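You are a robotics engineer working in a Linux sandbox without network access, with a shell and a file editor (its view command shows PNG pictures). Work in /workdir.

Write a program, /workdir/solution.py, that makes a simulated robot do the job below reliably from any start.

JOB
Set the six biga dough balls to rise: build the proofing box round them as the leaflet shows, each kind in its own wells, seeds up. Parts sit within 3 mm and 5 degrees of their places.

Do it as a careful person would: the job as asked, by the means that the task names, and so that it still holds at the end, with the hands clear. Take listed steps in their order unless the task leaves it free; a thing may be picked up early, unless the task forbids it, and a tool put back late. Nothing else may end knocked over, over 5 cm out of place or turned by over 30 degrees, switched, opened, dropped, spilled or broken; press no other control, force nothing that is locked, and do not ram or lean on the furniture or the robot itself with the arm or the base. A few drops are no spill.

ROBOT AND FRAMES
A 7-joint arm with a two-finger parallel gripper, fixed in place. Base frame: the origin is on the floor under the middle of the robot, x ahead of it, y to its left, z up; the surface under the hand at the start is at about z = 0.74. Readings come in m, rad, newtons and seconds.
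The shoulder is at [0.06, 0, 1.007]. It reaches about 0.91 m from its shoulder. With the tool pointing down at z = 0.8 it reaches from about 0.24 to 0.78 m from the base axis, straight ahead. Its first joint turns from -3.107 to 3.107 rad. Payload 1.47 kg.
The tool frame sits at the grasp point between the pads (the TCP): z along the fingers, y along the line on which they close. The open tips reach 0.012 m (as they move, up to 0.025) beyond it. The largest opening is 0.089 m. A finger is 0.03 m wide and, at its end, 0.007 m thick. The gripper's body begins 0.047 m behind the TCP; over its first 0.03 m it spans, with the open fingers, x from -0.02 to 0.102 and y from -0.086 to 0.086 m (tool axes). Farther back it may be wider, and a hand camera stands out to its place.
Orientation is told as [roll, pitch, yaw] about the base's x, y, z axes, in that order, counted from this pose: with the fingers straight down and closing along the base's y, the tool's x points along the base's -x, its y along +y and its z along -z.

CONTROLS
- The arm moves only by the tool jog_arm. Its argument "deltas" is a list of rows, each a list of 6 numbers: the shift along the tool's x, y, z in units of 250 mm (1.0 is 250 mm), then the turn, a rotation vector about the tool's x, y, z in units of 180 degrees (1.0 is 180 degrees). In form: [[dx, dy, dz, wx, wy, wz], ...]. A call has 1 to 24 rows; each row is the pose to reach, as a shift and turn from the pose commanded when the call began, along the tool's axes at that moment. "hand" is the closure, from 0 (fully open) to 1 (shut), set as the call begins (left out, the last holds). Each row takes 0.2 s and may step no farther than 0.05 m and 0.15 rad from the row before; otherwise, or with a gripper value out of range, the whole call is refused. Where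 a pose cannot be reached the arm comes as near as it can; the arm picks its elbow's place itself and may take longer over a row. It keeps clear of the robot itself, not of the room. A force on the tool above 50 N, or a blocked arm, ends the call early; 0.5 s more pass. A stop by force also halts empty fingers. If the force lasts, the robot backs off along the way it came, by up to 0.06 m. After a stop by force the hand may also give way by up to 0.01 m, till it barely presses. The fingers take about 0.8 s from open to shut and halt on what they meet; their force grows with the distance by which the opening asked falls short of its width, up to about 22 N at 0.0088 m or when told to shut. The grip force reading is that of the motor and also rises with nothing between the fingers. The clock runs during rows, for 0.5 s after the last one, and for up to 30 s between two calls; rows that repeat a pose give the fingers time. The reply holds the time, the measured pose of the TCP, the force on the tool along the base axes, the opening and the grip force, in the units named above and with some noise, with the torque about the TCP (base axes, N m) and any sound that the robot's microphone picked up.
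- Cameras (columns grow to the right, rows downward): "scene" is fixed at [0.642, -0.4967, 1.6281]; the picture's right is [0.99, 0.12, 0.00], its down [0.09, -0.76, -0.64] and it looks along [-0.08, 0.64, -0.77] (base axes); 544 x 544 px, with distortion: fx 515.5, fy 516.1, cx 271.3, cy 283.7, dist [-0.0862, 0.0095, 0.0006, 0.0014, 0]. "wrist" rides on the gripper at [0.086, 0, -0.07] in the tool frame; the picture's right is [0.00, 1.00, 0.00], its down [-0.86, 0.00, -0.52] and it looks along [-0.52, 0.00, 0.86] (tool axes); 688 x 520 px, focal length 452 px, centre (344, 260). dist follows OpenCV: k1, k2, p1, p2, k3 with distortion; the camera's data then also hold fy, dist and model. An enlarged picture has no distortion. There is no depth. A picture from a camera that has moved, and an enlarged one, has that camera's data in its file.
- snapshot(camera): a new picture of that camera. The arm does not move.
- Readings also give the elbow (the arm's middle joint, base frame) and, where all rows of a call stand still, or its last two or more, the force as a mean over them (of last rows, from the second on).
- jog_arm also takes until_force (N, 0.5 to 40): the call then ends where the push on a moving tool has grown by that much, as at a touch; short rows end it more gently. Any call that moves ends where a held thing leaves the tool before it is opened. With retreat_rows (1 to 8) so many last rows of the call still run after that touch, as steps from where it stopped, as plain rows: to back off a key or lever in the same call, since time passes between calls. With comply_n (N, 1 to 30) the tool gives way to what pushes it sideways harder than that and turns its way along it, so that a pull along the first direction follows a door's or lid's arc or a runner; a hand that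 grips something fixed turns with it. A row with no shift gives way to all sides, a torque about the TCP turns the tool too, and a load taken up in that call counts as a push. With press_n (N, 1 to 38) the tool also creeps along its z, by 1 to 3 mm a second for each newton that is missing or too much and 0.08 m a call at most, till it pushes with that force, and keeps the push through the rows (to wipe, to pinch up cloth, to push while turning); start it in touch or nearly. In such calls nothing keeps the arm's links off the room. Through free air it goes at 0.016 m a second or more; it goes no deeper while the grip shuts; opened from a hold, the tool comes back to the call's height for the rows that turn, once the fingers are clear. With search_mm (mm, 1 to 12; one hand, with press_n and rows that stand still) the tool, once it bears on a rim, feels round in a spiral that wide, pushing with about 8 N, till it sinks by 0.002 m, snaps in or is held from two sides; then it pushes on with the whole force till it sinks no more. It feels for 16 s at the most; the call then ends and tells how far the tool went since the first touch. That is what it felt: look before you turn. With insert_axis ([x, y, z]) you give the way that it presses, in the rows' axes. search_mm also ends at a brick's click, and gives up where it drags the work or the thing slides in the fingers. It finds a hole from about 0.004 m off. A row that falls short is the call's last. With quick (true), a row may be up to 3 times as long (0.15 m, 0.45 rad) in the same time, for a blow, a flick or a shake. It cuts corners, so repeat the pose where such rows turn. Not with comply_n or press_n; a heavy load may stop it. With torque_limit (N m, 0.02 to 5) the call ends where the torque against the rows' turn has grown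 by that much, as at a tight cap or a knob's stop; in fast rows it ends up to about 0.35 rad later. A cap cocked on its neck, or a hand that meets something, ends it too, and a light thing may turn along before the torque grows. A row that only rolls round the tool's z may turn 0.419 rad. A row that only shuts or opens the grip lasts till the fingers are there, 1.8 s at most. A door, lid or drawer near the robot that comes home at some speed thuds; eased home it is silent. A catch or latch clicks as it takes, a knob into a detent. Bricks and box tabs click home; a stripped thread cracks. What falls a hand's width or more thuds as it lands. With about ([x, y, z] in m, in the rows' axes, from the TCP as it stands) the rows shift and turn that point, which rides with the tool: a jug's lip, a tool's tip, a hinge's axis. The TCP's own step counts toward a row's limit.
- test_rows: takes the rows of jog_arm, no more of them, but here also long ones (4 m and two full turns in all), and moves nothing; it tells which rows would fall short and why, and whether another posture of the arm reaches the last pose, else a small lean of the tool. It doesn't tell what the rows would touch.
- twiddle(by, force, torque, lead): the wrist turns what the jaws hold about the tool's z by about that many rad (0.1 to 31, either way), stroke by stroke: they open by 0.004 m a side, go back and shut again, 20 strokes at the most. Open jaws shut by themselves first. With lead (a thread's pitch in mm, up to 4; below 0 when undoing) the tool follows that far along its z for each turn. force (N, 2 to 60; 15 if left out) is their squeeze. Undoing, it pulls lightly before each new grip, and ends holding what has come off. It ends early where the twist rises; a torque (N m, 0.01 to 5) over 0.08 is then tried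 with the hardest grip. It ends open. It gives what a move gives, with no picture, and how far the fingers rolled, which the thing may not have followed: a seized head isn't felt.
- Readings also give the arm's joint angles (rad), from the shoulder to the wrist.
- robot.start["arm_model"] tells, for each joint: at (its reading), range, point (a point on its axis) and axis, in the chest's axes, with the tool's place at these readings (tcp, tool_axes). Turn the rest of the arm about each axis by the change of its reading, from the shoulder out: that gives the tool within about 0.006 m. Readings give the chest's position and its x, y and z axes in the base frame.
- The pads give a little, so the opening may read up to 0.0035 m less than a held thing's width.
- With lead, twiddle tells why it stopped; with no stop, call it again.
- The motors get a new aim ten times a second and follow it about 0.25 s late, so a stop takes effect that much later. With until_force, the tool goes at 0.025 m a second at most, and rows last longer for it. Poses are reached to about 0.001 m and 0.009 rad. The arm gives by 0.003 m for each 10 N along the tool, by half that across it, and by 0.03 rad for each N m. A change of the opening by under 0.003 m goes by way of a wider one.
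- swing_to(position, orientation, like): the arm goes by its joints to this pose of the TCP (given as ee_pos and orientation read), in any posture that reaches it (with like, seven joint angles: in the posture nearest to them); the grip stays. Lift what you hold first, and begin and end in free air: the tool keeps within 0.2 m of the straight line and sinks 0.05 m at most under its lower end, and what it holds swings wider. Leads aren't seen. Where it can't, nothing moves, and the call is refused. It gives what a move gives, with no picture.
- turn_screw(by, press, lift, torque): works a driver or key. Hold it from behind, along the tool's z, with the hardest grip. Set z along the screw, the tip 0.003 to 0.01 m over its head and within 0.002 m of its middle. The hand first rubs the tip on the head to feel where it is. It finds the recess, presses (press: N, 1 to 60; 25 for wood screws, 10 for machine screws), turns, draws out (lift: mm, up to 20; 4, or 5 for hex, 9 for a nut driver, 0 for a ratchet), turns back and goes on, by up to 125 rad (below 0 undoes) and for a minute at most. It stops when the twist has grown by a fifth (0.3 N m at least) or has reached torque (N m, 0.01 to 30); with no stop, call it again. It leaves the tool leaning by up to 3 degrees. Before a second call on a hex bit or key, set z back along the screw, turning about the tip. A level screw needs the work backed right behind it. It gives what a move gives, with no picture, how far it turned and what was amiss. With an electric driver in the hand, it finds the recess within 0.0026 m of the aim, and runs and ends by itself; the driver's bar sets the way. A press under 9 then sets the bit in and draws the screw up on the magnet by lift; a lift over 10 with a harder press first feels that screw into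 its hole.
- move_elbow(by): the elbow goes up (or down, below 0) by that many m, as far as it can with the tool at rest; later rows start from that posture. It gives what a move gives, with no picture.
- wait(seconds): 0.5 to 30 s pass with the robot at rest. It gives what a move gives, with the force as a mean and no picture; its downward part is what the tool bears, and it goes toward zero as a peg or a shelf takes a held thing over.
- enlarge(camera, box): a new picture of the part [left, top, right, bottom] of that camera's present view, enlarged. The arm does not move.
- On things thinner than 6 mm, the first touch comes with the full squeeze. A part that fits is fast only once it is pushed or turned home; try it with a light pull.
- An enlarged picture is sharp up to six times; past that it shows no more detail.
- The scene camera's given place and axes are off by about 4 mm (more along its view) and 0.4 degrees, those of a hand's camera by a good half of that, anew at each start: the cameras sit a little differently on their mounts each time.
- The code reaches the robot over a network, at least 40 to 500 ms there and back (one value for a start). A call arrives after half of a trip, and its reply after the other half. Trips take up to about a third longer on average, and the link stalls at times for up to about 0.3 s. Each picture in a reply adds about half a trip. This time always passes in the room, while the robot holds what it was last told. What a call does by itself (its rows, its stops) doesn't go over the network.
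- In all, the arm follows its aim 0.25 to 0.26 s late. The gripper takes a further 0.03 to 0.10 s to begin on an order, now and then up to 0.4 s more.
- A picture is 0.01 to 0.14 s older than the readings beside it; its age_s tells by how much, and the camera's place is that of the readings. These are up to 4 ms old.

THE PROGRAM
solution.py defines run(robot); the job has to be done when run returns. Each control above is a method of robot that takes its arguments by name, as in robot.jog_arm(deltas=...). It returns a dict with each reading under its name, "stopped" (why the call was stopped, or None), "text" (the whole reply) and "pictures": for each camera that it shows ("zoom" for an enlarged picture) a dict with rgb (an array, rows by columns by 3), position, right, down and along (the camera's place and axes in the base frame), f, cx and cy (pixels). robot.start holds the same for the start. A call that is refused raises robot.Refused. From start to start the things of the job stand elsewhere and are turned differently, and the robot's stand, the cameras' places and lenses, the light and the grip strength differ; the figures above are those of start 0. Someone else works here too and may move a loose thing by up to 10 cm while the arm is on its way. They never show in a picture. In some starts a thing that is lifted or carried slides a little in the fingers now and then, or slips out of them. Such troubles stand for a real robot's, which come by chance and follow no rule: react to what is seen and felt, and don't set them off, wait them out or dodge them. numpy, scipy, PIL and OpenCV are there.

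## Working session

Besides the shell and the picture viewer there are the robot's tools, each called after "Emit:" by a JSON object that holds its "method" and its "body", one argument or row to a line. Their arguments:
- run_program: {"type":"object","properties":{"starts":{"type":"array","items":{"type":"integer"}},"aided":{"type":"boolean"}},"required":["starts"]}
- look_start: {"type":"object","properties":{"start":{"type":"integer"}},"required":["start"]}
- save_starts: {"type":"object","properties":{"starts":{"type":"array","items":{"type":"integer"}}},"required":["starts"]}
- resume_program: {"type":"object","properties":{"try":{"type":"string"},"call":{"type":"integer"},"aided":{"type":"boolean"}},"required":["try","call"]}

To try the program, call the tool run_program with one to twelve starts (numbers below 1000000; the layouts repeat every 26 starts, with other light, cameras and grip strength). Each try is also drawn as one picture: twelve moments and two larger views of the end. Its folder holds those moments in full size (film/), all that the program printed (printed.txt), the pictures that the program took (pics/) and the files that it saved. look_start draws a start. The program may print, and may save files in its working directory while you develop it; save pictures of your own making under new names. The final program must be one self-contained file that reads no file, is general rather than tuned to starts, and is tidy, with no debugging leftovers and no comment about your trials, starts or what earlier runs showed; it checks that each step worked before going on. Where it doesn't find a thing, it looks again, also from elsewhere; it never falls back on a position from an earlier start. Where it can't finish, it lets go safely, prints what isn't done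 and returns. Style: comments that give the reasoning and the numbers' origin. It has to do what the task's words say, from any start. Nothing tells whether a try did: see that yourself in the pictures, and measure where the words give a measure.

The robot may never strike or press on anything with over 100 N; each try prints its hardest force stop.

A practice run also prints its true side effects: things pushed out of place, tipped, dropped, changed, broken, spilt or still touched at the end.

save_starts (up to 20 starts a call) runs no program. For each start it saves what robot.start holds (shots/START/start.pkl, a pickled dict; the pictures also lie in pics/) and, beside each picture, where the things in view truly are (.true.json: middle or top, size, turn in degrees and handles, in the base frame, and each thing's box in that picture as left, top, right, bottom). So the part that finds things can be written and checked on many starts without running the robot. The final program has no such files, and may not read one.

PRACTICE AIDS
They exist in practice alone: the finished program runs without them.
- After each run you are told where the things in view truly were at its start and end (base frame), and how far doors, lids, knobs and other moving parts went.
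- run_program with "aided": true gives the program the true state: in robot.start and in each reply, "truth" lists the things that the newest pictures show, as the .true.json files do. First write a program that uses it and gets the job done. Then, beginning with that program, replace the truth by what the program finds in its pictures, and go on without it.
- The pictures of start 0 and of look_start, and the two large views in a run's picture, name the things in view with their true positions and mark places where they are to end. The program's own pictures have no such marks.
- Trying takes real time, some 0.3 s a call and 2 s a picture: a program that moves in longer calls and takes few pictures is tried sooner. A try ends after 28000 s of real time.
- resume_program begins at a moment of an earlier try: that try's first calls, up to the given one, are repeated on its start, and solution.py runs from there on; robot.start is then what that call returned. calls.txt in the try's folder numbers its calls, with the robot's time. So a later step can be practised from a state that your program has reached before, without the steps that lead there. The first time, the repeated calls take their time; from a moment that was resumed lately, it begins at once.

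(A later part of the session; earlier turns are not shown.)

```bash
cd /workdir; wc -l dev/src/* dev/x_*.py; ls runs | tail -20; cat dev/src/10_geom.py dev/src/20_arm.py
```

```text
    87 dev/src/10_geom.py
   187 dev/src/20_arm.py
   134 dev/src/30_shapes.py
    91 dev/src/40_parts.py
   216 dev/src/50_vision.py
    94 dev/src/55_match.py
   160 dev/src/60_kinds.py
   154 dev/src/65_find.py
   156 dev/src/70_cell.py
   172 dev/src/75_watch.py
   314 dev/src/80_skills.py
   145 dev/src/90_job.py
    62 dev/x_aided.py
    11 dev/x_balls.py
    66 dev/x_close.py
    55 dev/x_collect.py
    70 dev/x_debug.py
    24 dev/x_q.py
    20 dev/x_run.py
    17 dev/x_survey.py
     4 dev/x_tmp.py
  2239 total
023_start26
023_start33
023_start44
023_start49
024_start52
024_start53
024_start54
024_start56
024_start58
024_start60
025_start52
025_start53
025_start54
025_start56
025_start58
025_start60
026_start53
026_start55
026_start57
026_start59
import itertools
from collections import namedtuple

import cv2
import numpy as np
from scipy.spatial import ConvexHull, KDTree
from scipy.spatial.transform import Rotation

MM = 1e-3
DEG = np.pi / 180
UP = np.array([0.0, 0.0, 1.0])
TABLE = 0.74                              # height of the table, from the robot's data sheet
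FINGERS_DOWN = np.diag([-1.0, 1.0, -1.0])  # the tool's axes at orientation [0, 0, 0]


class Trouble(Exception):
    """A step did not work; the message says what was seen or felt."""


# --------------------------------------------------------------------------------------
# Poses are 4 x 4 matrices
# --------------------------------------------------------------------------------------

def turn(vector):
    return cv2.Rodrigues(np.asarray(vector, float))[0]


def turn_vector(matrix):
    return Rotation.from_matrix(matrix[:3, :3]).as_rotvec()


def pose(position=(0, 0, 0), axes=np.eye(3)):
    result = np.eye(4)
    result[:3, :3], result[:3, 3] = axes, position
    return result


def level(x, y, z, yaw=0.0):
    return pose((x, y, z), turn(UP * yaw))


def inverse(p):
    return pose(-p[:3, :3].T @ p[:3, 3], p[:3, :3].T)


def apply(p, points):
    return np.asarray(points) @ p[:3, :3].T + p[:3, 3]


def shifted(p, by):
    return pose(p[:3, 3] + by, p[:3, :3])


def raised(p, by):
    return shifted(p, UP * by)


def at_height(p, z):
    return raised(p, z - p[2, 3])


def wrap(angle, period=2 * np.pi):
    return (angle + period / 2) % period - period / 2


def yaw_of(p):
    """Heading of a pose, taken from its y axis, which stays level when a tool is pitched."""
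    return np.arctan2(-p[0, 1], p[1, 1])


def tilt_of(p):
    return np.arccos(np.clip(p[2, 2], -1, 1))


def distance(a, b):
    return np.linalg.norm(a[:3, 3] - b[:3, 3])


def tool_axes(yaw, pitch=0.0):
    """Fingers down, camera looking towards yaw. Pitch raises the camera over the fingers."""
    return turn(UP * yaw) @ turn((0, pitch, 0)) @ FINGERS_DOWN


def unit(v):
    return v / np.maximum(np.linalg.norm(v, axis=-1, keepdims=True), 1e-12)


# --------------------------------------------------------------------------------------
# The arm
# --------------------------------------------------------------------------------------

FULL_GAP = 0.0888
SHIFT_STEP, TURN_STEP = 1 * MM, 0.009     # how finely the arm can be moved (data sheet)


def whole_steps(values, step):
    """Rounds to whole steps, a little towards zero so that noise causes no hunting."""
    return np.sign(values) * np.floor(np.abs(values) / step + 0.42) * step


def tip_depth(gap):
    """How far the finger tips stand beyond the TCP. The fingers swing on links, so the
    depth follows a circle through 12 mm (open) and 25 mm (nearly shut)."""
    return 0.0253 - 0.053 + np.sqrt(0.053 ** 2 - (gap / 2 - 0.0093) ** 2)


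def tool_pose(reading):
    angles = Rotation.from_euler("xyz", reading["orientation"])
    return pose(reading["ee_pos"], angles.as_matrix() @ FINGERS_DOWN)


class Arm:
    """Moves the tool to poses given in the base frame."""

    def __init__(self, robot):
        self.robot = robot
        self.reading = robot.start
        self.aim = self.tool               # the pose last commanded; jog rows count from it
        self.asked_gap = self.gap
        model = robot.start["arm_model"]
        chest = pose(robot.start["chest position"], np.transpose(robot.start["chest axes"]))
        self.rest = np.array(model["at"])
        self.rest_tool = pose(apply(chest, model["tcp"]), self.tool[:3, :3])
        self.pivots = apply(chest, model["point"])
        self.axes = unit(np.array(model["axis"]) @ chest[:3, :3].T)
        self.limits = np.array(model["range"])

    @property
    def tool(self):
        return tool_pose(self.reading)

    @property
    def gap(self):
        return self.reading["finger_gap"]

    @property
    def joints(self):
        return np.array(self.reading["joint angles"])

    def bearing(self, point):
        """Direction and distance of a point from the shoulder, seen from above."""
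        d = np.asarray(point)[:2] - self.pivots[0, :2]
        return np.arctan2(d[1], d[0]), np.hypot(*d)

    def forward(self, joints):
        """The tool's pose and the 6 x 7 Jacobian at these joint angles."""
        link, axes, pivots = np.eye(4), np.empty((7, 3)), np.empty((7, 3))
        for k, change in enumerate(joints - self.rest):
            axes[k], pivots[k] = link[:3, :3] @ self.axes[k], apply(link, self.pivots[k])
            r = turn(self.axes[k] * change)
            link = link @ pose(self.pivots[k] - r @ self.pivots[k], r)
        tool = link @ self.rest_tool
        return tool, np.vstack([np.cross(axes, tool[:3, 3] - pivots).T, axes.T])

    def posture(self, goal, spare=0.1):
        """Joint angles for a pose with the elbow straight up, or None.

        The joints must have spare (rad) to their ends, to the stretched arm (joint 4 at 0.4)
        and to the straight wrist (joint 6 at 0), so that small corrections remain possible."""
        wrist = goal[:3, 3] - 0.25 * goal[:3, 2]
        if np.linalg.norm(wrist - self.pivots[0]) > 0.76:
            return None
        heading, _ = self.bearing(wrist)
        q = np.array([heading, 0.4, 0, 1.6, 0, 1.2, wrap(heading - yaw_of(goal) - np.pi)])
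        free = [0, 1, 3, 4, 5, 6]
        for _ in range(20):
            tool, jacobian = self.forward(q)
            error = np.r_[goal[:3, 3] - tool[:3, 3], turn_vector(goal @ inverse(tool))]
            if np.abs(error).max() < 3e-4:
                q[6] = wrap(q[6])
                margins = np.r_[q - self.limits[:, 0], self.limits[:, 1] - q,
                                (q[3] - 0.4) / 2, q[5] / 1.5]
                return q if margins.min() > spare else None
            j = jacobian[:, free]
            step = np.linalg.solve(j.T @ j + 1e-5 * np.eye(6), j.T @ error)
            q[free] += step * min(1, 0.5 / np.abs(step).max())
        return None

    def within_reach(self, goal):
        """The pose, leaning outward (or inward, if near) by as much as the arm needs to get there."""
        heading, radius = self.bearing(goal[:3, 3])
        for lean in np.arange(0, 25, 3) * DEG * np.sign(radius - 0.4):
            leaning = pose(goal[:3, 3], turn(turn(UP * heading) @ (0, -lean, 0)) @ goal[:3, :3])
            if self.posture(leaning, 0.2) is not None:
                return leaning
        return goal

    def jog(self, poses, **options):
        """Runs through the poses; returns why the robot stopped early, or None."""
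        for first in range(0, len(poses), 20):
            part = poses[first:first + 20]
            local = [inverse(self.aim) @ p for p in part]
            rows = [np.r_[p[:3, 3] / 0.25, turn_vector(p) / np.pi].tolist() for p in local]
            self.reading = self.robot.jog_arm(deltas=rows, **options)
            start, self.aim = self.aim, part[-1]
            miss = inverse(self.aim) @ self.tool
            astray = np.linalg.norm(miss[:3, 3]) > 6 * MM or np.linalg.norm(turn_vector(miss)) > 0.05
            if self.reading["stopped"] or astray:
                # After a touch the robot aims at how far it got along its way; after any
                # other stop, at where it stands.
                way = unit(self.aim[:3, 3] - start[:3, 3])
                got = shifted(start, way * (way @ (self.tool - start)[:3, 3]))
                self.aim = got if "row's line" in self.reading["text"] else self.tool
                return self.reading["stopped"] or "the arm fell short"
        return None

    @staticmethod
    def line(start, goal, step=0.04, spin=None):
        """Poses along the straight way to the goal, eased at both ends.

        spin is the turn about the vertical, where the short way round is not wanted."""
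        spin = wrap(yaw_of(goal) - yaw_of(start)) if spin is None else spin
        lean = turn_vector(turn(-UP * spin) @ goal[:3, :3] @ start[:3, :3].T)
        rows = max(distance(start, goal) / step, (abs(spin) + np.linalg.norm(lean)) / 0.14)
        speeds = np.ones(max(int(np.ceil(rows)), 1))
        if len(speeds) > 2:
            speeds = np.r_[0.5, speeds[1:], 0.5]
        return [pose(start[:3, 3] + s * (goal[:3, 3] - start[:3, 3]),
                     turn(UP * spin * s) @ turn(lean * s) @ start[:3, :3])
                for s in np.cumsum(speeds) / speeds.sum()]

    def move(self, *corners, step=0.04, spin=None):
        """Straight moves through free air. Each corner's row is repeated, so that the arm
        comes to rest there and does not cut it."""
        stop = self.jog([p for start, goal in zip((self.aim, *corners), corners)
                         for p in self.line(start, goal, step, spin) + [goal]])
        if stop:
            raise Trouble(f"a move ended early ({stop})")

    def settle(self, goal, point=(0, 0, 0)):
        """Brings a point that rides with the tool, and the tool's axes, as near to goal as the
        drives allow. They move in whole steps, so the aim is changed by whole steps too."""
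        for _ in range(3):
            spin = whole_steps(turn_vector(goal @ inverse(self.tool)), TURN_STEP)
            turned = pose(self.tool[:3, 3], turn(spin) @ self.tool[:3, :3])
            shift = whole_steps(apply(goal, point) - apply(turned, point), SHIFT_STEP)
            note("settle", (apply(goal, point) - apply(self.tool, point)) / MM, turn_vector(goal @ inverse(self.tool)) / MM)
            if not (spin.any() or shift[:2].any() or abs(shift[2]) > SHIFT_STEP):
                break
            self.move(pose(self.aim[:3, 3] + shift, turn(spin) @ self.aim[:3, :3]))

    def feel(self):
        """The mean force and torque on the tool at rest."""
        self.jog([self.aim] * 3)
        return np.r_[self.reading["force"], self.reading["moment"]]

    def spin_to(self, goal):
        """The turn about the vertical that keeps the last joint inside its range."""
        q = self.posture(goal)
        if q is None:
            raise Trouble("a pose is out of reach")
        short = wrap(yaw_of(goal) - yaw_of(self.aim))
        swept = self.bearing(goal[:3, 3])[0] - self.bearing(self.aim[:3, 3])[0]
        wanted = swept - (q[6] - self.joints[6])
        return wanted + wrap(short - wanted)

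    def swing(self, goal):
        """A move by the joints, which also brings the elbow back up."""
        q = self.posture(goal)
        if q is None:
            raise Trouble("a pose is out of reach")
        angles = Rotation.from_matrix(goal[:3, :3] @ FINGERS_DOWN).as_euler("xyz")
        self.reading = self.robot.swing_to(position=goal[:3, 3].tolist(),
                                           orientation=angles.tolist(), like=q.tolist())
        self.aim = goal
        if self.reading["stopped"] or distance(self.tool, goal) > 4 * MM:
            self.aim = self.tool
            raise Trouble(f"a swing ended early ({self.reading['stopped']})")

    def set_gap(self, gap):
        self.asked_gap = max(gap, 0)
        self.jog([self.aim], hand=float(np.clip(1 - gap / FULL_GAP, 0, 1)))
```

```bash
cd /workdir; cat dev/src/90_job.py; cat dev/x_run.py dev/x_debug.py
```

```text
# --------------------------------------------------------------------------------------
# The job
# --------------------------------------------------------------------------------------

def seat_at(x, y, z, yaw=0):
    return level(x * MM, y * MM, z * MM, yaw * DEG)


def well(column, row):
    return seat_at(column * WELL_X, row * WELL_Y, WELL_FLOOR)


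# The leaflet's steps as (part, what takes it, its seat there). The tile goes in before the
# rails of the same step, which would leave the fingers no room.
STEPS = [(K_TILE, K_BASE, seat_at(0, 0, PLATE_TOP)),
         (K_RAIL, K_BASE, seat_at(0, 50, PLATE_TOP)), (K_RAIL, K_BASE, seat_at(0, -50, PLATE_TOP)),
         (K_PAN, K_BASE, seat_at(0, 0, PLATE_TOP + 20)),
         (FLOURED, K_PAN, well(0, 1)), (FLOURED, K_PAN, well(0, -1)),
         (POPPY, K_PAN, well(1, 1)), (POPPY, K_PAN, well(-1, -1)),
         (FLAX, K_PAN, well(-1, 1)), (FLAX, K_PAN, well(1, -1)),
         (K_LONG, K_BASE, seat_at(0, 85.5, PLATE_TOP)),
         (K_LONG, K_BASE, seat_at(0, -85.5, PLATE_TOP)),
         (K_SHORT, K_BASE, seat_at(115.5, 0, PLATE_TOP, 90)),
         (K_SHORT, K_BASE, seat_at(-115.5, 0, PLATE_TOP, 90)),
         (K_LID, K_BASE, seat_at(0, 0, POST_TOP - 8)),
         (K_THERMOMETER, K_LID, seat_at(0, 0, KNOB_TOP - 58.5))]


class Job(Builder):
    drawn = 0.0                             # how far the pane stand has been drawn nearer

    def set_stand(self):
        """A pane can only be drawn straight out of its slot, and an upright hand may not
        reach the far ones. Then the stand is slid nearer by its nearest pane, and slid back
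        before the last panes leave it."""
        arm = self.arm
        panes = [t for t in self.things if t.kind in PANES and not t.host and not t.lost]
        handle = min(panes, key=lambda t: arm.bearing(t.where[:3, 3])[1])
        inward = turn(UP * yaw_of(handle.where))[:, 1]
        inward *= np.sign(inward @ (arm.pivots[0] - handle.where[:3, 3]))

        def grips(pane, drawn):
            where = shifted(pane.where, inward * (drawn - self.drawn))
            return [grip for grip in pane.kind.grips if self.reaches(where @ grip.tool)]

        needed = next((d for d in np.arange(0, 0.13, 0.01) if all(grips(t, d) for t in panes)), 0)
        if needed > self.drawn + 2 * MM or (needed < self.drawn - 0.015 and len(panes) <= 2):
            needed += 5 * MM * (needed > 0)
            grip = self.choose_grip(handle, handle.where, [handle.where], grips(handle, needed))
            if not grip:
                raise Bump("there is no way to slide the pane stand")
            self.grasp(handle, grip)
            start = arm.tool
            arm.jog(Arm.line(arm.aim, shifted(arm.aim, inward * (needed - self.drawn)), 5 * MM),
                    until_force=15)
            slid = inward @ (arm.tool - start)[:3, 3]
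            note("slid", slid / MM, needed / MM)
            self.drawn += slid
            for thing in panes + [self.one(K_RACK)]:
                thing.where = shifted(thing.where, inward * slid)
            self.open_and_leave(grip.width + APPROACH_PLAY)

    def fetch(self, kind, host, seat):
        """Takes a part of this kind, in a grip in which it can be set in its seat. Where
        there is none, the part is first laid down in a handier way."""
        goal = host.where @ seat
        loose = [t for t in self.things if t.kind is kind and not t.lost]
        loose = [t for t in loose if t.seat is seat] or [t for t in loose if not t.host]
        # One that has fallen into the box goes first. The outer panes go before the inner
        # ones, as the stand tips and jams when its last pane is drawn from an end.
        loose.sort(key=lambda t: (distance(t.where, host.where) > 0.13,
                                  -distance(t.where, self.one(K_RACK).where)))
        if kind in PANES and loose and not loose[0].host:
            self.set_stand()
        for thing in loose:
            grip = self.choose_grip(thing, thing.where, [goal])
            if grip:
                return self.take(thing, grip)
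        for thing in loose:
            places = [p for p in self.resting_places(thing) if self.choose_grip(thing, p, [goal])]
            grip = self.choose_grip(thing, thing.where, places)
            if grip:
                self.take(thing, grip)
                self.lay_down(places)
                raise Trouble(f"the {kind.name} had to be laid down first")
        raise Bump(f"there is no way to take the {kind.name}")

    def misfit(self, thing, views):
        """What is wrong with how a part sits, if anything, with a margin on the 3 mm and 5 degrees."""
        self.refit(thing.host, views, 3 * MM, HOST_SLACK)
        place = thing.host.where @ thing.seat
        slack = thing.kind.rest_slack * (1, 1, 3 * (len(views) > 1), 1, 1, 1)
        self.refit(thing, views, slack=slack)
        off = inverse(place) @ thing.where
        skew = abs(wrap(yaw_of(off), np.pi)) if len(thing.kind.turns) == 2 else 0
        note("check", off[:3, 3] / MM, skew / DEG, tilt_of(off) / DEG)
        if np.hypot(*off[:2, 3]) > 2.3 * MM or abs(off[2, 3]) > 2.5 * MM or skew > 2 * DEG:
            return f"the {thing.kind.name} lies {np.linalg.norm(off[:3, 3]) / MM:.1f} mm off"

    def check(self, thing):
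        """Looks whether the part lies in its place: from where the hand is and, if that
        leaves a doubt, from two sides."""
        place = thing.where
        try:
            if not self.misfit(thing, [self.picture()]):
                return
        except Missing as trouble:
            trouble.thing.lost = False
        self.relocate(thing, place)
        middle = apply(place, thing.kind.shape.middle)
        facing = self.arm.bearing(middle)[0] + np.pi
        fault = self.misfit(thing, [self.look_at(middle, 0.28, facing + side, CAMERA_LEAN - 20 * DEG)
                                    for side in (-1.2, 1.2)])
        if fault:
            raise Trouble(fault)

    def recover(self, trouble):
        print(f"Trying again: {trouble}.")
        note("TROUBLE", trouble)
        if self.held and not self.holds():
            thing, self.held = self.held, None
            thing.where, thing.lost = at_height(self.arm.tool @ self.in_hand, TABLE), True
        elif self.held and isinstance(trouble, BadGrip) and self.held.kind not in PANES:
            self.lay_down(self.resting_places(self.held))
        if self.lacking():
            self.look_round(self.lacking()[0].where[:3, 3])
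        elif isinstance(trouble, Bump):
            self.take_stock()

    def put(self, kind, host, seat):
        trouble = None
        for _ in range(8):
            try:
                if trouble:
                    self.recover(trouble)
                if not self.held:
                    self.fetch(kind, host, seat)
                thing = self.held
                self.set_down(host, seat)
                return self.check(thing)
            except Trouble as caught:
                trouble = caught
        raise Trouble(f"the {kind.name} is not in its place")


def run(robot):
    robot = Spy(robot)
    try: job(robot)
    except Exception: print(traceback.format_exc()[-700:])
    dump()
def job(robot):
    c = Job(robot); first = 0
    if robot.start['clock'] > 1:
        first = resume(c)
    else:
        views = c.take_stock(); LOG.append(('nsurvey', len(views)))
        c.calibrate(views)
        print('lost', [t.kind.name for t in c.things if t.lost])
    LOG.append(('lens', c.lens.fix))
    for n, (k, hk, seat) in list(enumerate(STEPS))[first:LAST]:
        if n in SKIP: continue
        note('=====', n, k.name, 'after call', robot.n); save(c, n)
        c.put(k, c.one(hk), seat)
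    save(c, LAST)
LAST = 16; SKIP = ()
import pickle, time, traceback
LOG = []
def note(*a):
    def f(x):
        if isinstance(x, (np.ndarray, list, tuple)):
            try: return np.array2string(np.asarray(x, float), precision=2, suppress_small=True, separator=',').replace(' ', '')
            except Exception: return str(x)
        if isinstance(x, float): return '%.4g' % x
        return str(x)
    with open('log.txt', 'a') as o: o.write(' '.join(f(x) for x in a) + '\n')
SHAPES = {id(v): k for k, v in list(globals().items()) if isinstance(v, Shape)}
_fit = fit
def fit(shape, where, views, slack, *a, **k):
    r = _fit(shape, where, views, slack, *a, **k)
    fr = k.get('frame', a[2] if len(a) > 2 else None)
    fr = where if fr is None else fr
    d = inverse(fr) @ r.where @ inverse(where) @ fr
    if not QUIET:
        note('  fit', SHAPES.get(id(shape)), [getattr(v, 'n', -1) for v in views], 'd', d[:3, 3] / MM, turn_vector(d) / MM, 'sup %.2f %.2f' % (r.support, r.firm), 'at', r.where[:3, 3] / MM, '%.2f' % (yaw_of(r.where) / DEG))
        LOG.append(('fit', SHAPES.get(id(shape)), where, r.where, [getattr(v, 'n', -1) for v in views], views[0].lens.fix.copy(), r.support, fr, slack))
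    return r
_search = search
def search(shape, where, views, spans, *a, **k):
    r = _search(shape, where, views, spans, *a, **k)
    if not QUIET:
        note('  search', SHAPES.get(id(shape)), [getattr(v, 'n', -1) for v in views], 'd', (r.where - where)[:3, 3] / MM, 'sup %.2f %.2f' % (r.support, r.firm), 'at', r.where[:3, 3] / MM)
        LOG.append(('fit', SHAPES.get(id(shape)), where, r.where, [getattr(v, 'n', -1) for v in views], views[0].lens.fix.copy(), r.support, where, spans))
    return r
QUIET = False; WALL = {}; T0 = time.time()
class Spy:
    def __init__(s, robot):
        s.r, s.n, s.start, s.Refused, s.truth = robot, 0, robot.start, robot.Refused, {}
        s.keep(robot.start)
        if 'arm_model' not in s.start: note('no arm model'); s.start = {**s.start, 'arm_model': MODEL}
    def keep(s, r):
        for t in r.get('truth', []): s.truth[(t['name'], tuple(np.round(t['centre'], 2)))] = t
    def __getattr__(s, name):
        def call(**k):
            s.n += 1
            t0 = time.time(); r = getattr(s.r, name)(**k); s.keep(r); s.last = r
            WALL[name] = WALL.get(name, 0) + time.time() - t0
            if name in ('snapshot', 'enlarge'): note('#%d' % s.n, name, k)
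            else:
                o = {a: b for a, b in k.items() if a not in ('deltas', 'like', 'position', 'orientation')}
                extra = [l for l in r['text'].split('\n') if any(w in l.lower() for w in ('sound', 'heard', 'short', 'left the', 'thud', 'click'))]
                note('#%d' % s.n, '%.1f' % r['clock'], name, len(k.get('deltas', [])), o or '', np.array(r['ee_pos']) / MM, 'F', r['force'], r['moment'], 'gap %.1f/%.0fN' % (r['finger_gap'] / MM, r['gripper_force']), 'q3 %.2f' % r['joint angles'][2], (r['stopped'] or '')[:70], *extra)
            return r
        return call
_picture = Cell.picture
def picture(self, *a, **k):
    v = _picture(self, *a, **k); v.n = self.robot.n; v.truth = self.robot.last.get('truth')
    LOG.append(('view', v.n, v.tool, v.gap, v.truth))
    return v
Cell.picture = picture
def dump():
    pickle.dump(LOG, open('log.pkl', 'wb'))
def save(c, n):
    si = lambda t: [k for k, s in enumerate(STEPS) if s[2] is t.seat]
    st = dict(n=n, call=c.robot.n, clock=c.arm.reading['clock'], fix=c.lens.fix, cast=c.lens.cast, aim=c.arm.aim, asked=c.arm.asked_gap, table=c.table[::5].astype(np.float16), ee=c.robot.start['ee_pos'],
              model=(c.arm.rest, c.arm.rest_tool, c.arm.pivots, c.arm.axes, c.arm.limits),
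              things=[(t.kind.name, t.where, c.things.index(t.host) if t.host else -1, si(t), t.lost) for t in c.things])
    LOG.append(('state', st)); dump(); note('wall %.0f cpu %.0f' % (time.time() - T0, time.process_time()), *['%s %.0f' % x for x in WALL.items()])
def restore(c, st):
    a = c.arm; a.rest, a.rest_tool, a.pivots, a.axes, a.limits = st["model"]
    c.lens.fix, c.lens.cast, c.table = st['fix'], st['cast'], st['table'].astype(float); c.arm.aim = st['aim']; c.arm.asked_gap = st['asked']
    for t, (k, w, h, si, lost) in zip(c.things, st['things']):
        t.home = w; t.where, t.host, t.seat, t.lost = w, c.things[h] if h >= 0 else None, STEPS[si[0]][2] if si else None, lost
def resume(c):
    restore(c, STATE); c.robot.n = STATE['call'] - 1; c.robot.start = {**c.robot.start, 'ee_pos': STATE['ee']}
    return STATE['n']
```

```bash
cd /workdir; cat dev/src/30_shapes.py dev/src/40_parts.py
```

```text
# --------------------------------------------------------------------------------------
# Shapes
# --------------------------------------------------------------------------------------

def along(a, b, spacing):
    """Evenly spaced points between a and b, half a space in from the ends."""
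    count = max(int(round(np.linalg.norm(b - a) / spacing)), 1)
    return a + ((np.arange(count) + 0.5) / count)[:, None] * (b - a)


class Solid:
    """A convex body, with points along its edges from which its outline is chosen."""

    def __init__(self, corners):
        self.corners = np.asarray(corners, float)
        hull = ConvexHull(self.corners)
        self.faces = self.corners[hull.simplices]
        self.planes = np.unique(hull.equations.round(7), axis=0)
        self.middle = self.corners.mean(0)
        self.radius = np.linalg.norm(self.corners - self.middle, axis=1).max()
        rows = []
        for face, neighbours in enumerate(hull.neighbors):
            for k, other in enumerate(neighbours):
                n1, n2 = hull.equations[[face, other], :3]
                if other > face and n1 @ n2 < 0.99999:
                    a, b = np.delete(self.faces[face], k, axis=0)
                    rows += [(p, unit(b - a), n1, n2) for p in along(a, b, 1.5 * MM)]
        self.edges = np.array(rows)

    def outline(self, eye):
        """Rows of (point, tangent, outward direction) on the outline seen from eye."""
        point, tangent, n1, n2 = self.edges.transpose(1, 0, 2)
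        sight = eye - point
        rim = (np.sum(n1 * sight, 1) > 0) != (np.sum(n2 * sight, 1) > 0)
        return np.stack([point, tangent, n1 + n2], 1)[rim]

    def entry(self, eye, points):
        """Where the rays from eye to the points enter: 1 at the point, inf for a miss."""
        rays, result = points - eye, np.full(len(points), np.inf)
        near = np.linalg.norm(np.cross(unit(rays), self.middle - eye), axis=1) < self.radius
        height = self.planes[:, :3] @ eye + self.planes[:, 3]
        rate = rays[near] @ self.planes[:, :3].T
        t = -height / np.where(np.abs(rate) < 1e-12, 1e-12, rate)
        enter = np.where(rate <= -1e-12, t, 0).max(1)
        leave = np.where(rate > -1e-12, t, np.inf).min(1)
        result[near] = np.where(enter < leave, enter, np.inf)
        return result

    def surface(self, spacing):
        """Points all over the surface."""
        points = []
        for a, b, c in self.faces:
            n = int(max(np.linalg.norm([b - a, c - a, c - b], axis=1)) / spacing) + 1
            i, j = np.triu_indices(n + 1)
            points.append(a + np.outer(i / n, b - a) + np.outer(1 - j / n, c - a))
        points = np.vstack(points)
        return points[np.unique((points / spacing).round(), axis=0, return_index=True)[1]]


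def block(x, y, z, bevel=0.0):
    """A box from three (low, high) pairs in mm."""
    corners = np.array(list(itertools.product(x, y, z)), float)
    inward = bevel * np.sign(corners.mean(0) - corners)
    return Solid(np.vstack([corners + inward * (1 - axis) for axis in np.eye(3)]) * MM)


def lathe(profile, sides=32, x=0.0, y=0.0):
    """A round body from (radius, height) pairs in mm."""
    return Solid(np.array([(*p, z) for r, z in profile for p in circle(r, x, y, sides)]) * MM)


def marked(corners, z, sign=1, closed=True):
    """Edge points of a level polygon (mm). With sign 1 the polygon's left side, its inside
    when it runs anticlockwise, is the brighter one."""
    corners = np.array([(x, y, z) for x, y in corners]) * MM
    ends = np.roll(corners, -1, 0) if closed else corners[1:]
    return np.array([(p, unit(b - a), sign * np.cross(unit(b - a), UP))
                     for a, b in zip(corners, ends) for p in along(a, b, 1.5 * MM)])


def circle(radius, x=0.0, y=0.0, sides=48):
    angles = np.arange(sides) * 2 * np.pi / sides
    return np.c_[x + radius * np.cos(angles), y + radius * np.sin(angles)]


GREY, BLUE = (0.33, 0.33, 0.33), (-1, 0, 1)


def coloured(rows, colour):
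    return np.concatenate([rows, np.broadcast_to(colour, (len(rows), 1, 3))], 1)


class Shape:
    """What a part looks like and how much room it takes.

    solids give its outline (with outlined, only so many of them); colour is the mix of R, G
    and B that is higher on the part than beside it (0: any change of colour is an edge). marks
    are further edges of that colour, shades those between bright and dark. rough tells how
    exact the edges are (mm); bulk takes up room but is not seen."""

    def __init__(self, solids, colour, marks=(), shades=(), outlined=None, bulk=(), rough=0.2,
                 spacing=3):
        self.solids, self.outlined = solids, solids[:outlined]
        self.colour, self.rough = colour, rough * MM
        self.marks = np.vstack([np.zeros((0, 4, 3))] + [coloured(rows, colour) for rows in marks]
                               + [coloured(rows, GREY) for rows in shades])
        self.cloud = np.vstack([s.surface(spacing * MM) for s in [*solids, *bulk]])
        self.box = np.array([self.cloud.min(0), self.cloud.max(0)])
        self.corners = np.array(list(itertools.product(*self.box.T)))
        self.middle, self.radius = self.box.mean(0), np.linalg.norm(self.box[1] - self.box[0]) / 2

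    def entry(self, eye, points):
        if not (unit(points - eye) @ (self.middle - eye) + 1e-9).clip(0).max(initial=0) ** 2 \
                > np.sum(np.square(self.middle - eye)) - self.radius ** 2:
            return np.full(len(points), np.inf)         # all rays pass far from the part
        return np.min([s.entry(eye, points) for s in self.solids], axis=0)

    def edges(self, eye):
        """Rows of (point, tangent, outward direction, colour) on the edges that can be seen
        from eye, all in the part's own frame."""
        rows = self.marks
        if self.outlined:
            outline = np.vstack([s.outline(eye) for s in self.outlined])
            point, tangent, outward = outline.transpose(1, 0, 2)
            side = unit(np.cross(tangent, point - eye))
            side *= np.sign(np.sum(side * outward, 1))[:, None]
            # An outline counts only where the part does not go on beside it.
            alone = np.isinf(np.minimum(self.entry(eye, point + 0.3 * MM * side),
                                        self.entry(eye, point + 1.5 * MM * side)))
            rows = np.vstack([rows, coloured(np.stack([point, tangent, side], 1)[alone], self.colour)])
        reach = np.linalg.norm(rows[:, 0] - eye, axis=1)
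        return rows[(1 - self.entry(eye, rows[:, 0])) * reach < 1.0 * MM]


# Sizes in mm, measured on the parts with the hand's camera. Each part's origin is the
# middle of its underside, with x along its length.
CORNERS = ((1, 1), (-1, 1), (-1, -1), (1, -1))
PLATE_TOP, POST_TOP, LID_TOP = 20.0, 118.0, 123.0


def mirrored(x, y):
    """A rectangle of the first quadrant, repeated in all four."""
    return [(sx * np.array(x), sy * np.array(y)) for sx, sy in CORNERS]


def make_base():
    """Plate and posts. Each post has two slots between thin lips."""
    tops = (mirrored((109.5, 123), (79.5, 93))
            + mirrored((102.5, 109.5), (79.5, 82.3)) + mirrored((102.5, 109.5), (88.7, 93))
            + mirrored((109.5, 112.3), (72.5, 79.5)) + mirrored((118.7, 123), (72.5, 79.5)))
    solids = [block((-123.2, 123.2), (-93.2, 93.2), (0, PLATE_TOP), 1.3)]
    solids += [block(x, y, (PLATE_TOP, POST_TOP)) for x, y in tops]
    rim = [(102.5, 93), (102.5, 88.7), (109.5, 88.7), (109.5, 82.3), (102.5, 82.3),
           (102.5, 79.5), (109.5, 79.5), (109.5, 72.5), (112.3, 72.5), (112.3, 79.5),
           (118.7, 79.5), (118.7, 72.5), (123, 72.5), (123, 93)]
    marks = [marked(np.array(rim) * (sx, sy), POST_TOP, sx * sy) for sx, sy in CORNERS]
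    seat = [(84.5, 38.5), (101, 38.5), (101, 61.5), (84.5, 61.5), (84.5, 57.7), (97, 57.7),
            (97, 42.3), (84.5, 42.3)]
    corner = [(61, 12), (65, 12), (65, 32), (45, 32), (45, 28), (61, 28)]
    for (rim, top), (sx, sy) in itertools.product(((seat, 29.7), (corner, 25.7)), CORNERS):
        marks.append(marked(np.array(rim) * (sx, sy), top, sx * sy))
    return Shape(solids, (0.5, 0, 0.5), marks, outlined=1)


def make_pan():
    """A floor, a thin wall, and a ring round each well. The metal mirrors the room, so only
    the flat tops of wall and rings, which are always bright, are used as edges."""
    solids = [block((-101, 101), (-71, 71), (0, 3))]
    for s in (1, -1):
        solids += [block((-100, 100), (s * 71, s * 73), (0, 23.7)),
                   block((s * 101, s * 103), (-70, 70), (0, 23.7))]
    marks = []
    for out, sign in ((2.1, 1), (-0.1, -1)):
        for s in (1, -1):
            marks += [marked(s * np.array([(88, 71 + out), (-88, 71 + out)]), 23.7, sign, False),
                      marked(s * np.array([(101 + out, -58), (101 + out, 58)]), 23.7, sign, False)]
    for x, y in itertools.product((-WELL_X, 0, WELL_X), (-WELL_Y, WELL_Y)):
        solids.append(lathe([(28, 3), (28, 8.4)], 12, x, y))
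        marks += [marked(circle(27.9, x, y), 8.4), marked(circle(25.9, x, y), 8.4, -1)]
    return Shape(solids, GREY, marks, outlined=0)


def make_pane(length):
    """The blue bars along the top and the sides; the glass between them can hardly be seen.

    Seen from above, only the lower ends and the dark seams between the bars tell where the
    pane is lengthwise. They are short, so they are counted several times."""
    x, y = length / 2, (-2.5, 2.5)
    bars = [block((-x, x), y, (86, 98)), block((-x, 12 - x), y, (0, 98)), block((x - 12, x), y, (0, 98))]
    ends = [marked([(s * x, -2), (s * x, 2)], 0, s, False) for s in (1, -1)]
    seams = [marked([(at + 0.2 * s, -2), (at + 0.2 * s, 2)], 98, -s, False)
             for at in (x - 12, 12 - x) for s in (1, -1)]
    return Shape(bars, BLUE, 6 * ends, 3 * seams, bulk=[block((-x, x), (-1, 1), (0, 98))])


def make_lid():
    """The blue frame, with a bevel down to the glass, and the knob's pale top with its hole.
    A lip 9 mm deep under the frame drops into the box."""
    rings = [(np.array(CORNERS) * (x, y), z) for x, y, z in
             ((123.2, 93.1, 9), (123.2, 93.1, 13.75), (105, 75, 13.75), (103.4, 73.4, 13))]
    bars = [Solid(np.array([(*ring[k + j], z) for j in (-1, 0) for ring, z in rings]) * MM)
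            for k in range(4)]
    knob = [marked(circle(17.1), KNOB_TOP), marked(circle(3.25), KNOB_TOP - 2, -1)]
    return Shape(bars, BLUE, shades=3 * knob, rough=0.4,
                 bulk=[block((-109, 109), (-79, 79), (0, 13)), lathe([(17.2, 13), (17.2, KNOB_TOP)])])


WELL_X, WELL_Y, WELL_FLOOR, KNOB_TOP = 64.2, 33.0, 4.0, 37.4
BASE, PAN, LID = make_base(), make_pan(), make_lid()
LONG_PANE, SHORT_PANE = make_pane(217), make_pane(157)
TILE = Shape([block((-60, 60), (-27, 27), (0, 17), 0.9)], (1, -1, 0), rough=0.3)
RAIL = Shape([block((-96, 96), (-7, 7), (0, 20), 0.6)], (1, 0, -1))
BALL = Shape([lathe([(13, 0), (16.6, 2), (21.4, 5), (24, 9), (24.7, 15), (24.7, 21), (23, 25),
                     (20.1, 29), (17.5, 32), (11, 35), (1, 36.5)], 48)], 0, rough=0.6)
THERMOMETER = Shape([lathe([(0.9, 0), (2.5, 2.3), (2.5, 58.5)], 16),
                     lathe([(19.6, 58.5), (21, 60), (21, 70.5), (19.2, 71.8)], 48)],
                    0, shades=[marked(circle(19.1), 71.8)])
THERMOMETER_HEAD = np.array([0, 0, 65]) * MM
BLOCK = Shape([block((-24, 24), (-24, 24), (0, 65))], (1, -1, 0))
RACK = Shape([block((-58, 58), (-76, 76), (0, 32))], (1, 0, -1), rough=1.5)
BOARD = Shape([block((-120, 120), (-77.5, 77.5), (0, 12))], (1, -1, 0))
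LEAFLET = Shape([Solid(np.array([(x, y, z) for x in (-210, 210)
                                 for y, z in ((-40, 0), (94, 265), (152, 0))]) * MM)],
                (1, -1, 1), spacing=8)      # its origin lies 40 mm in from its front edge
```

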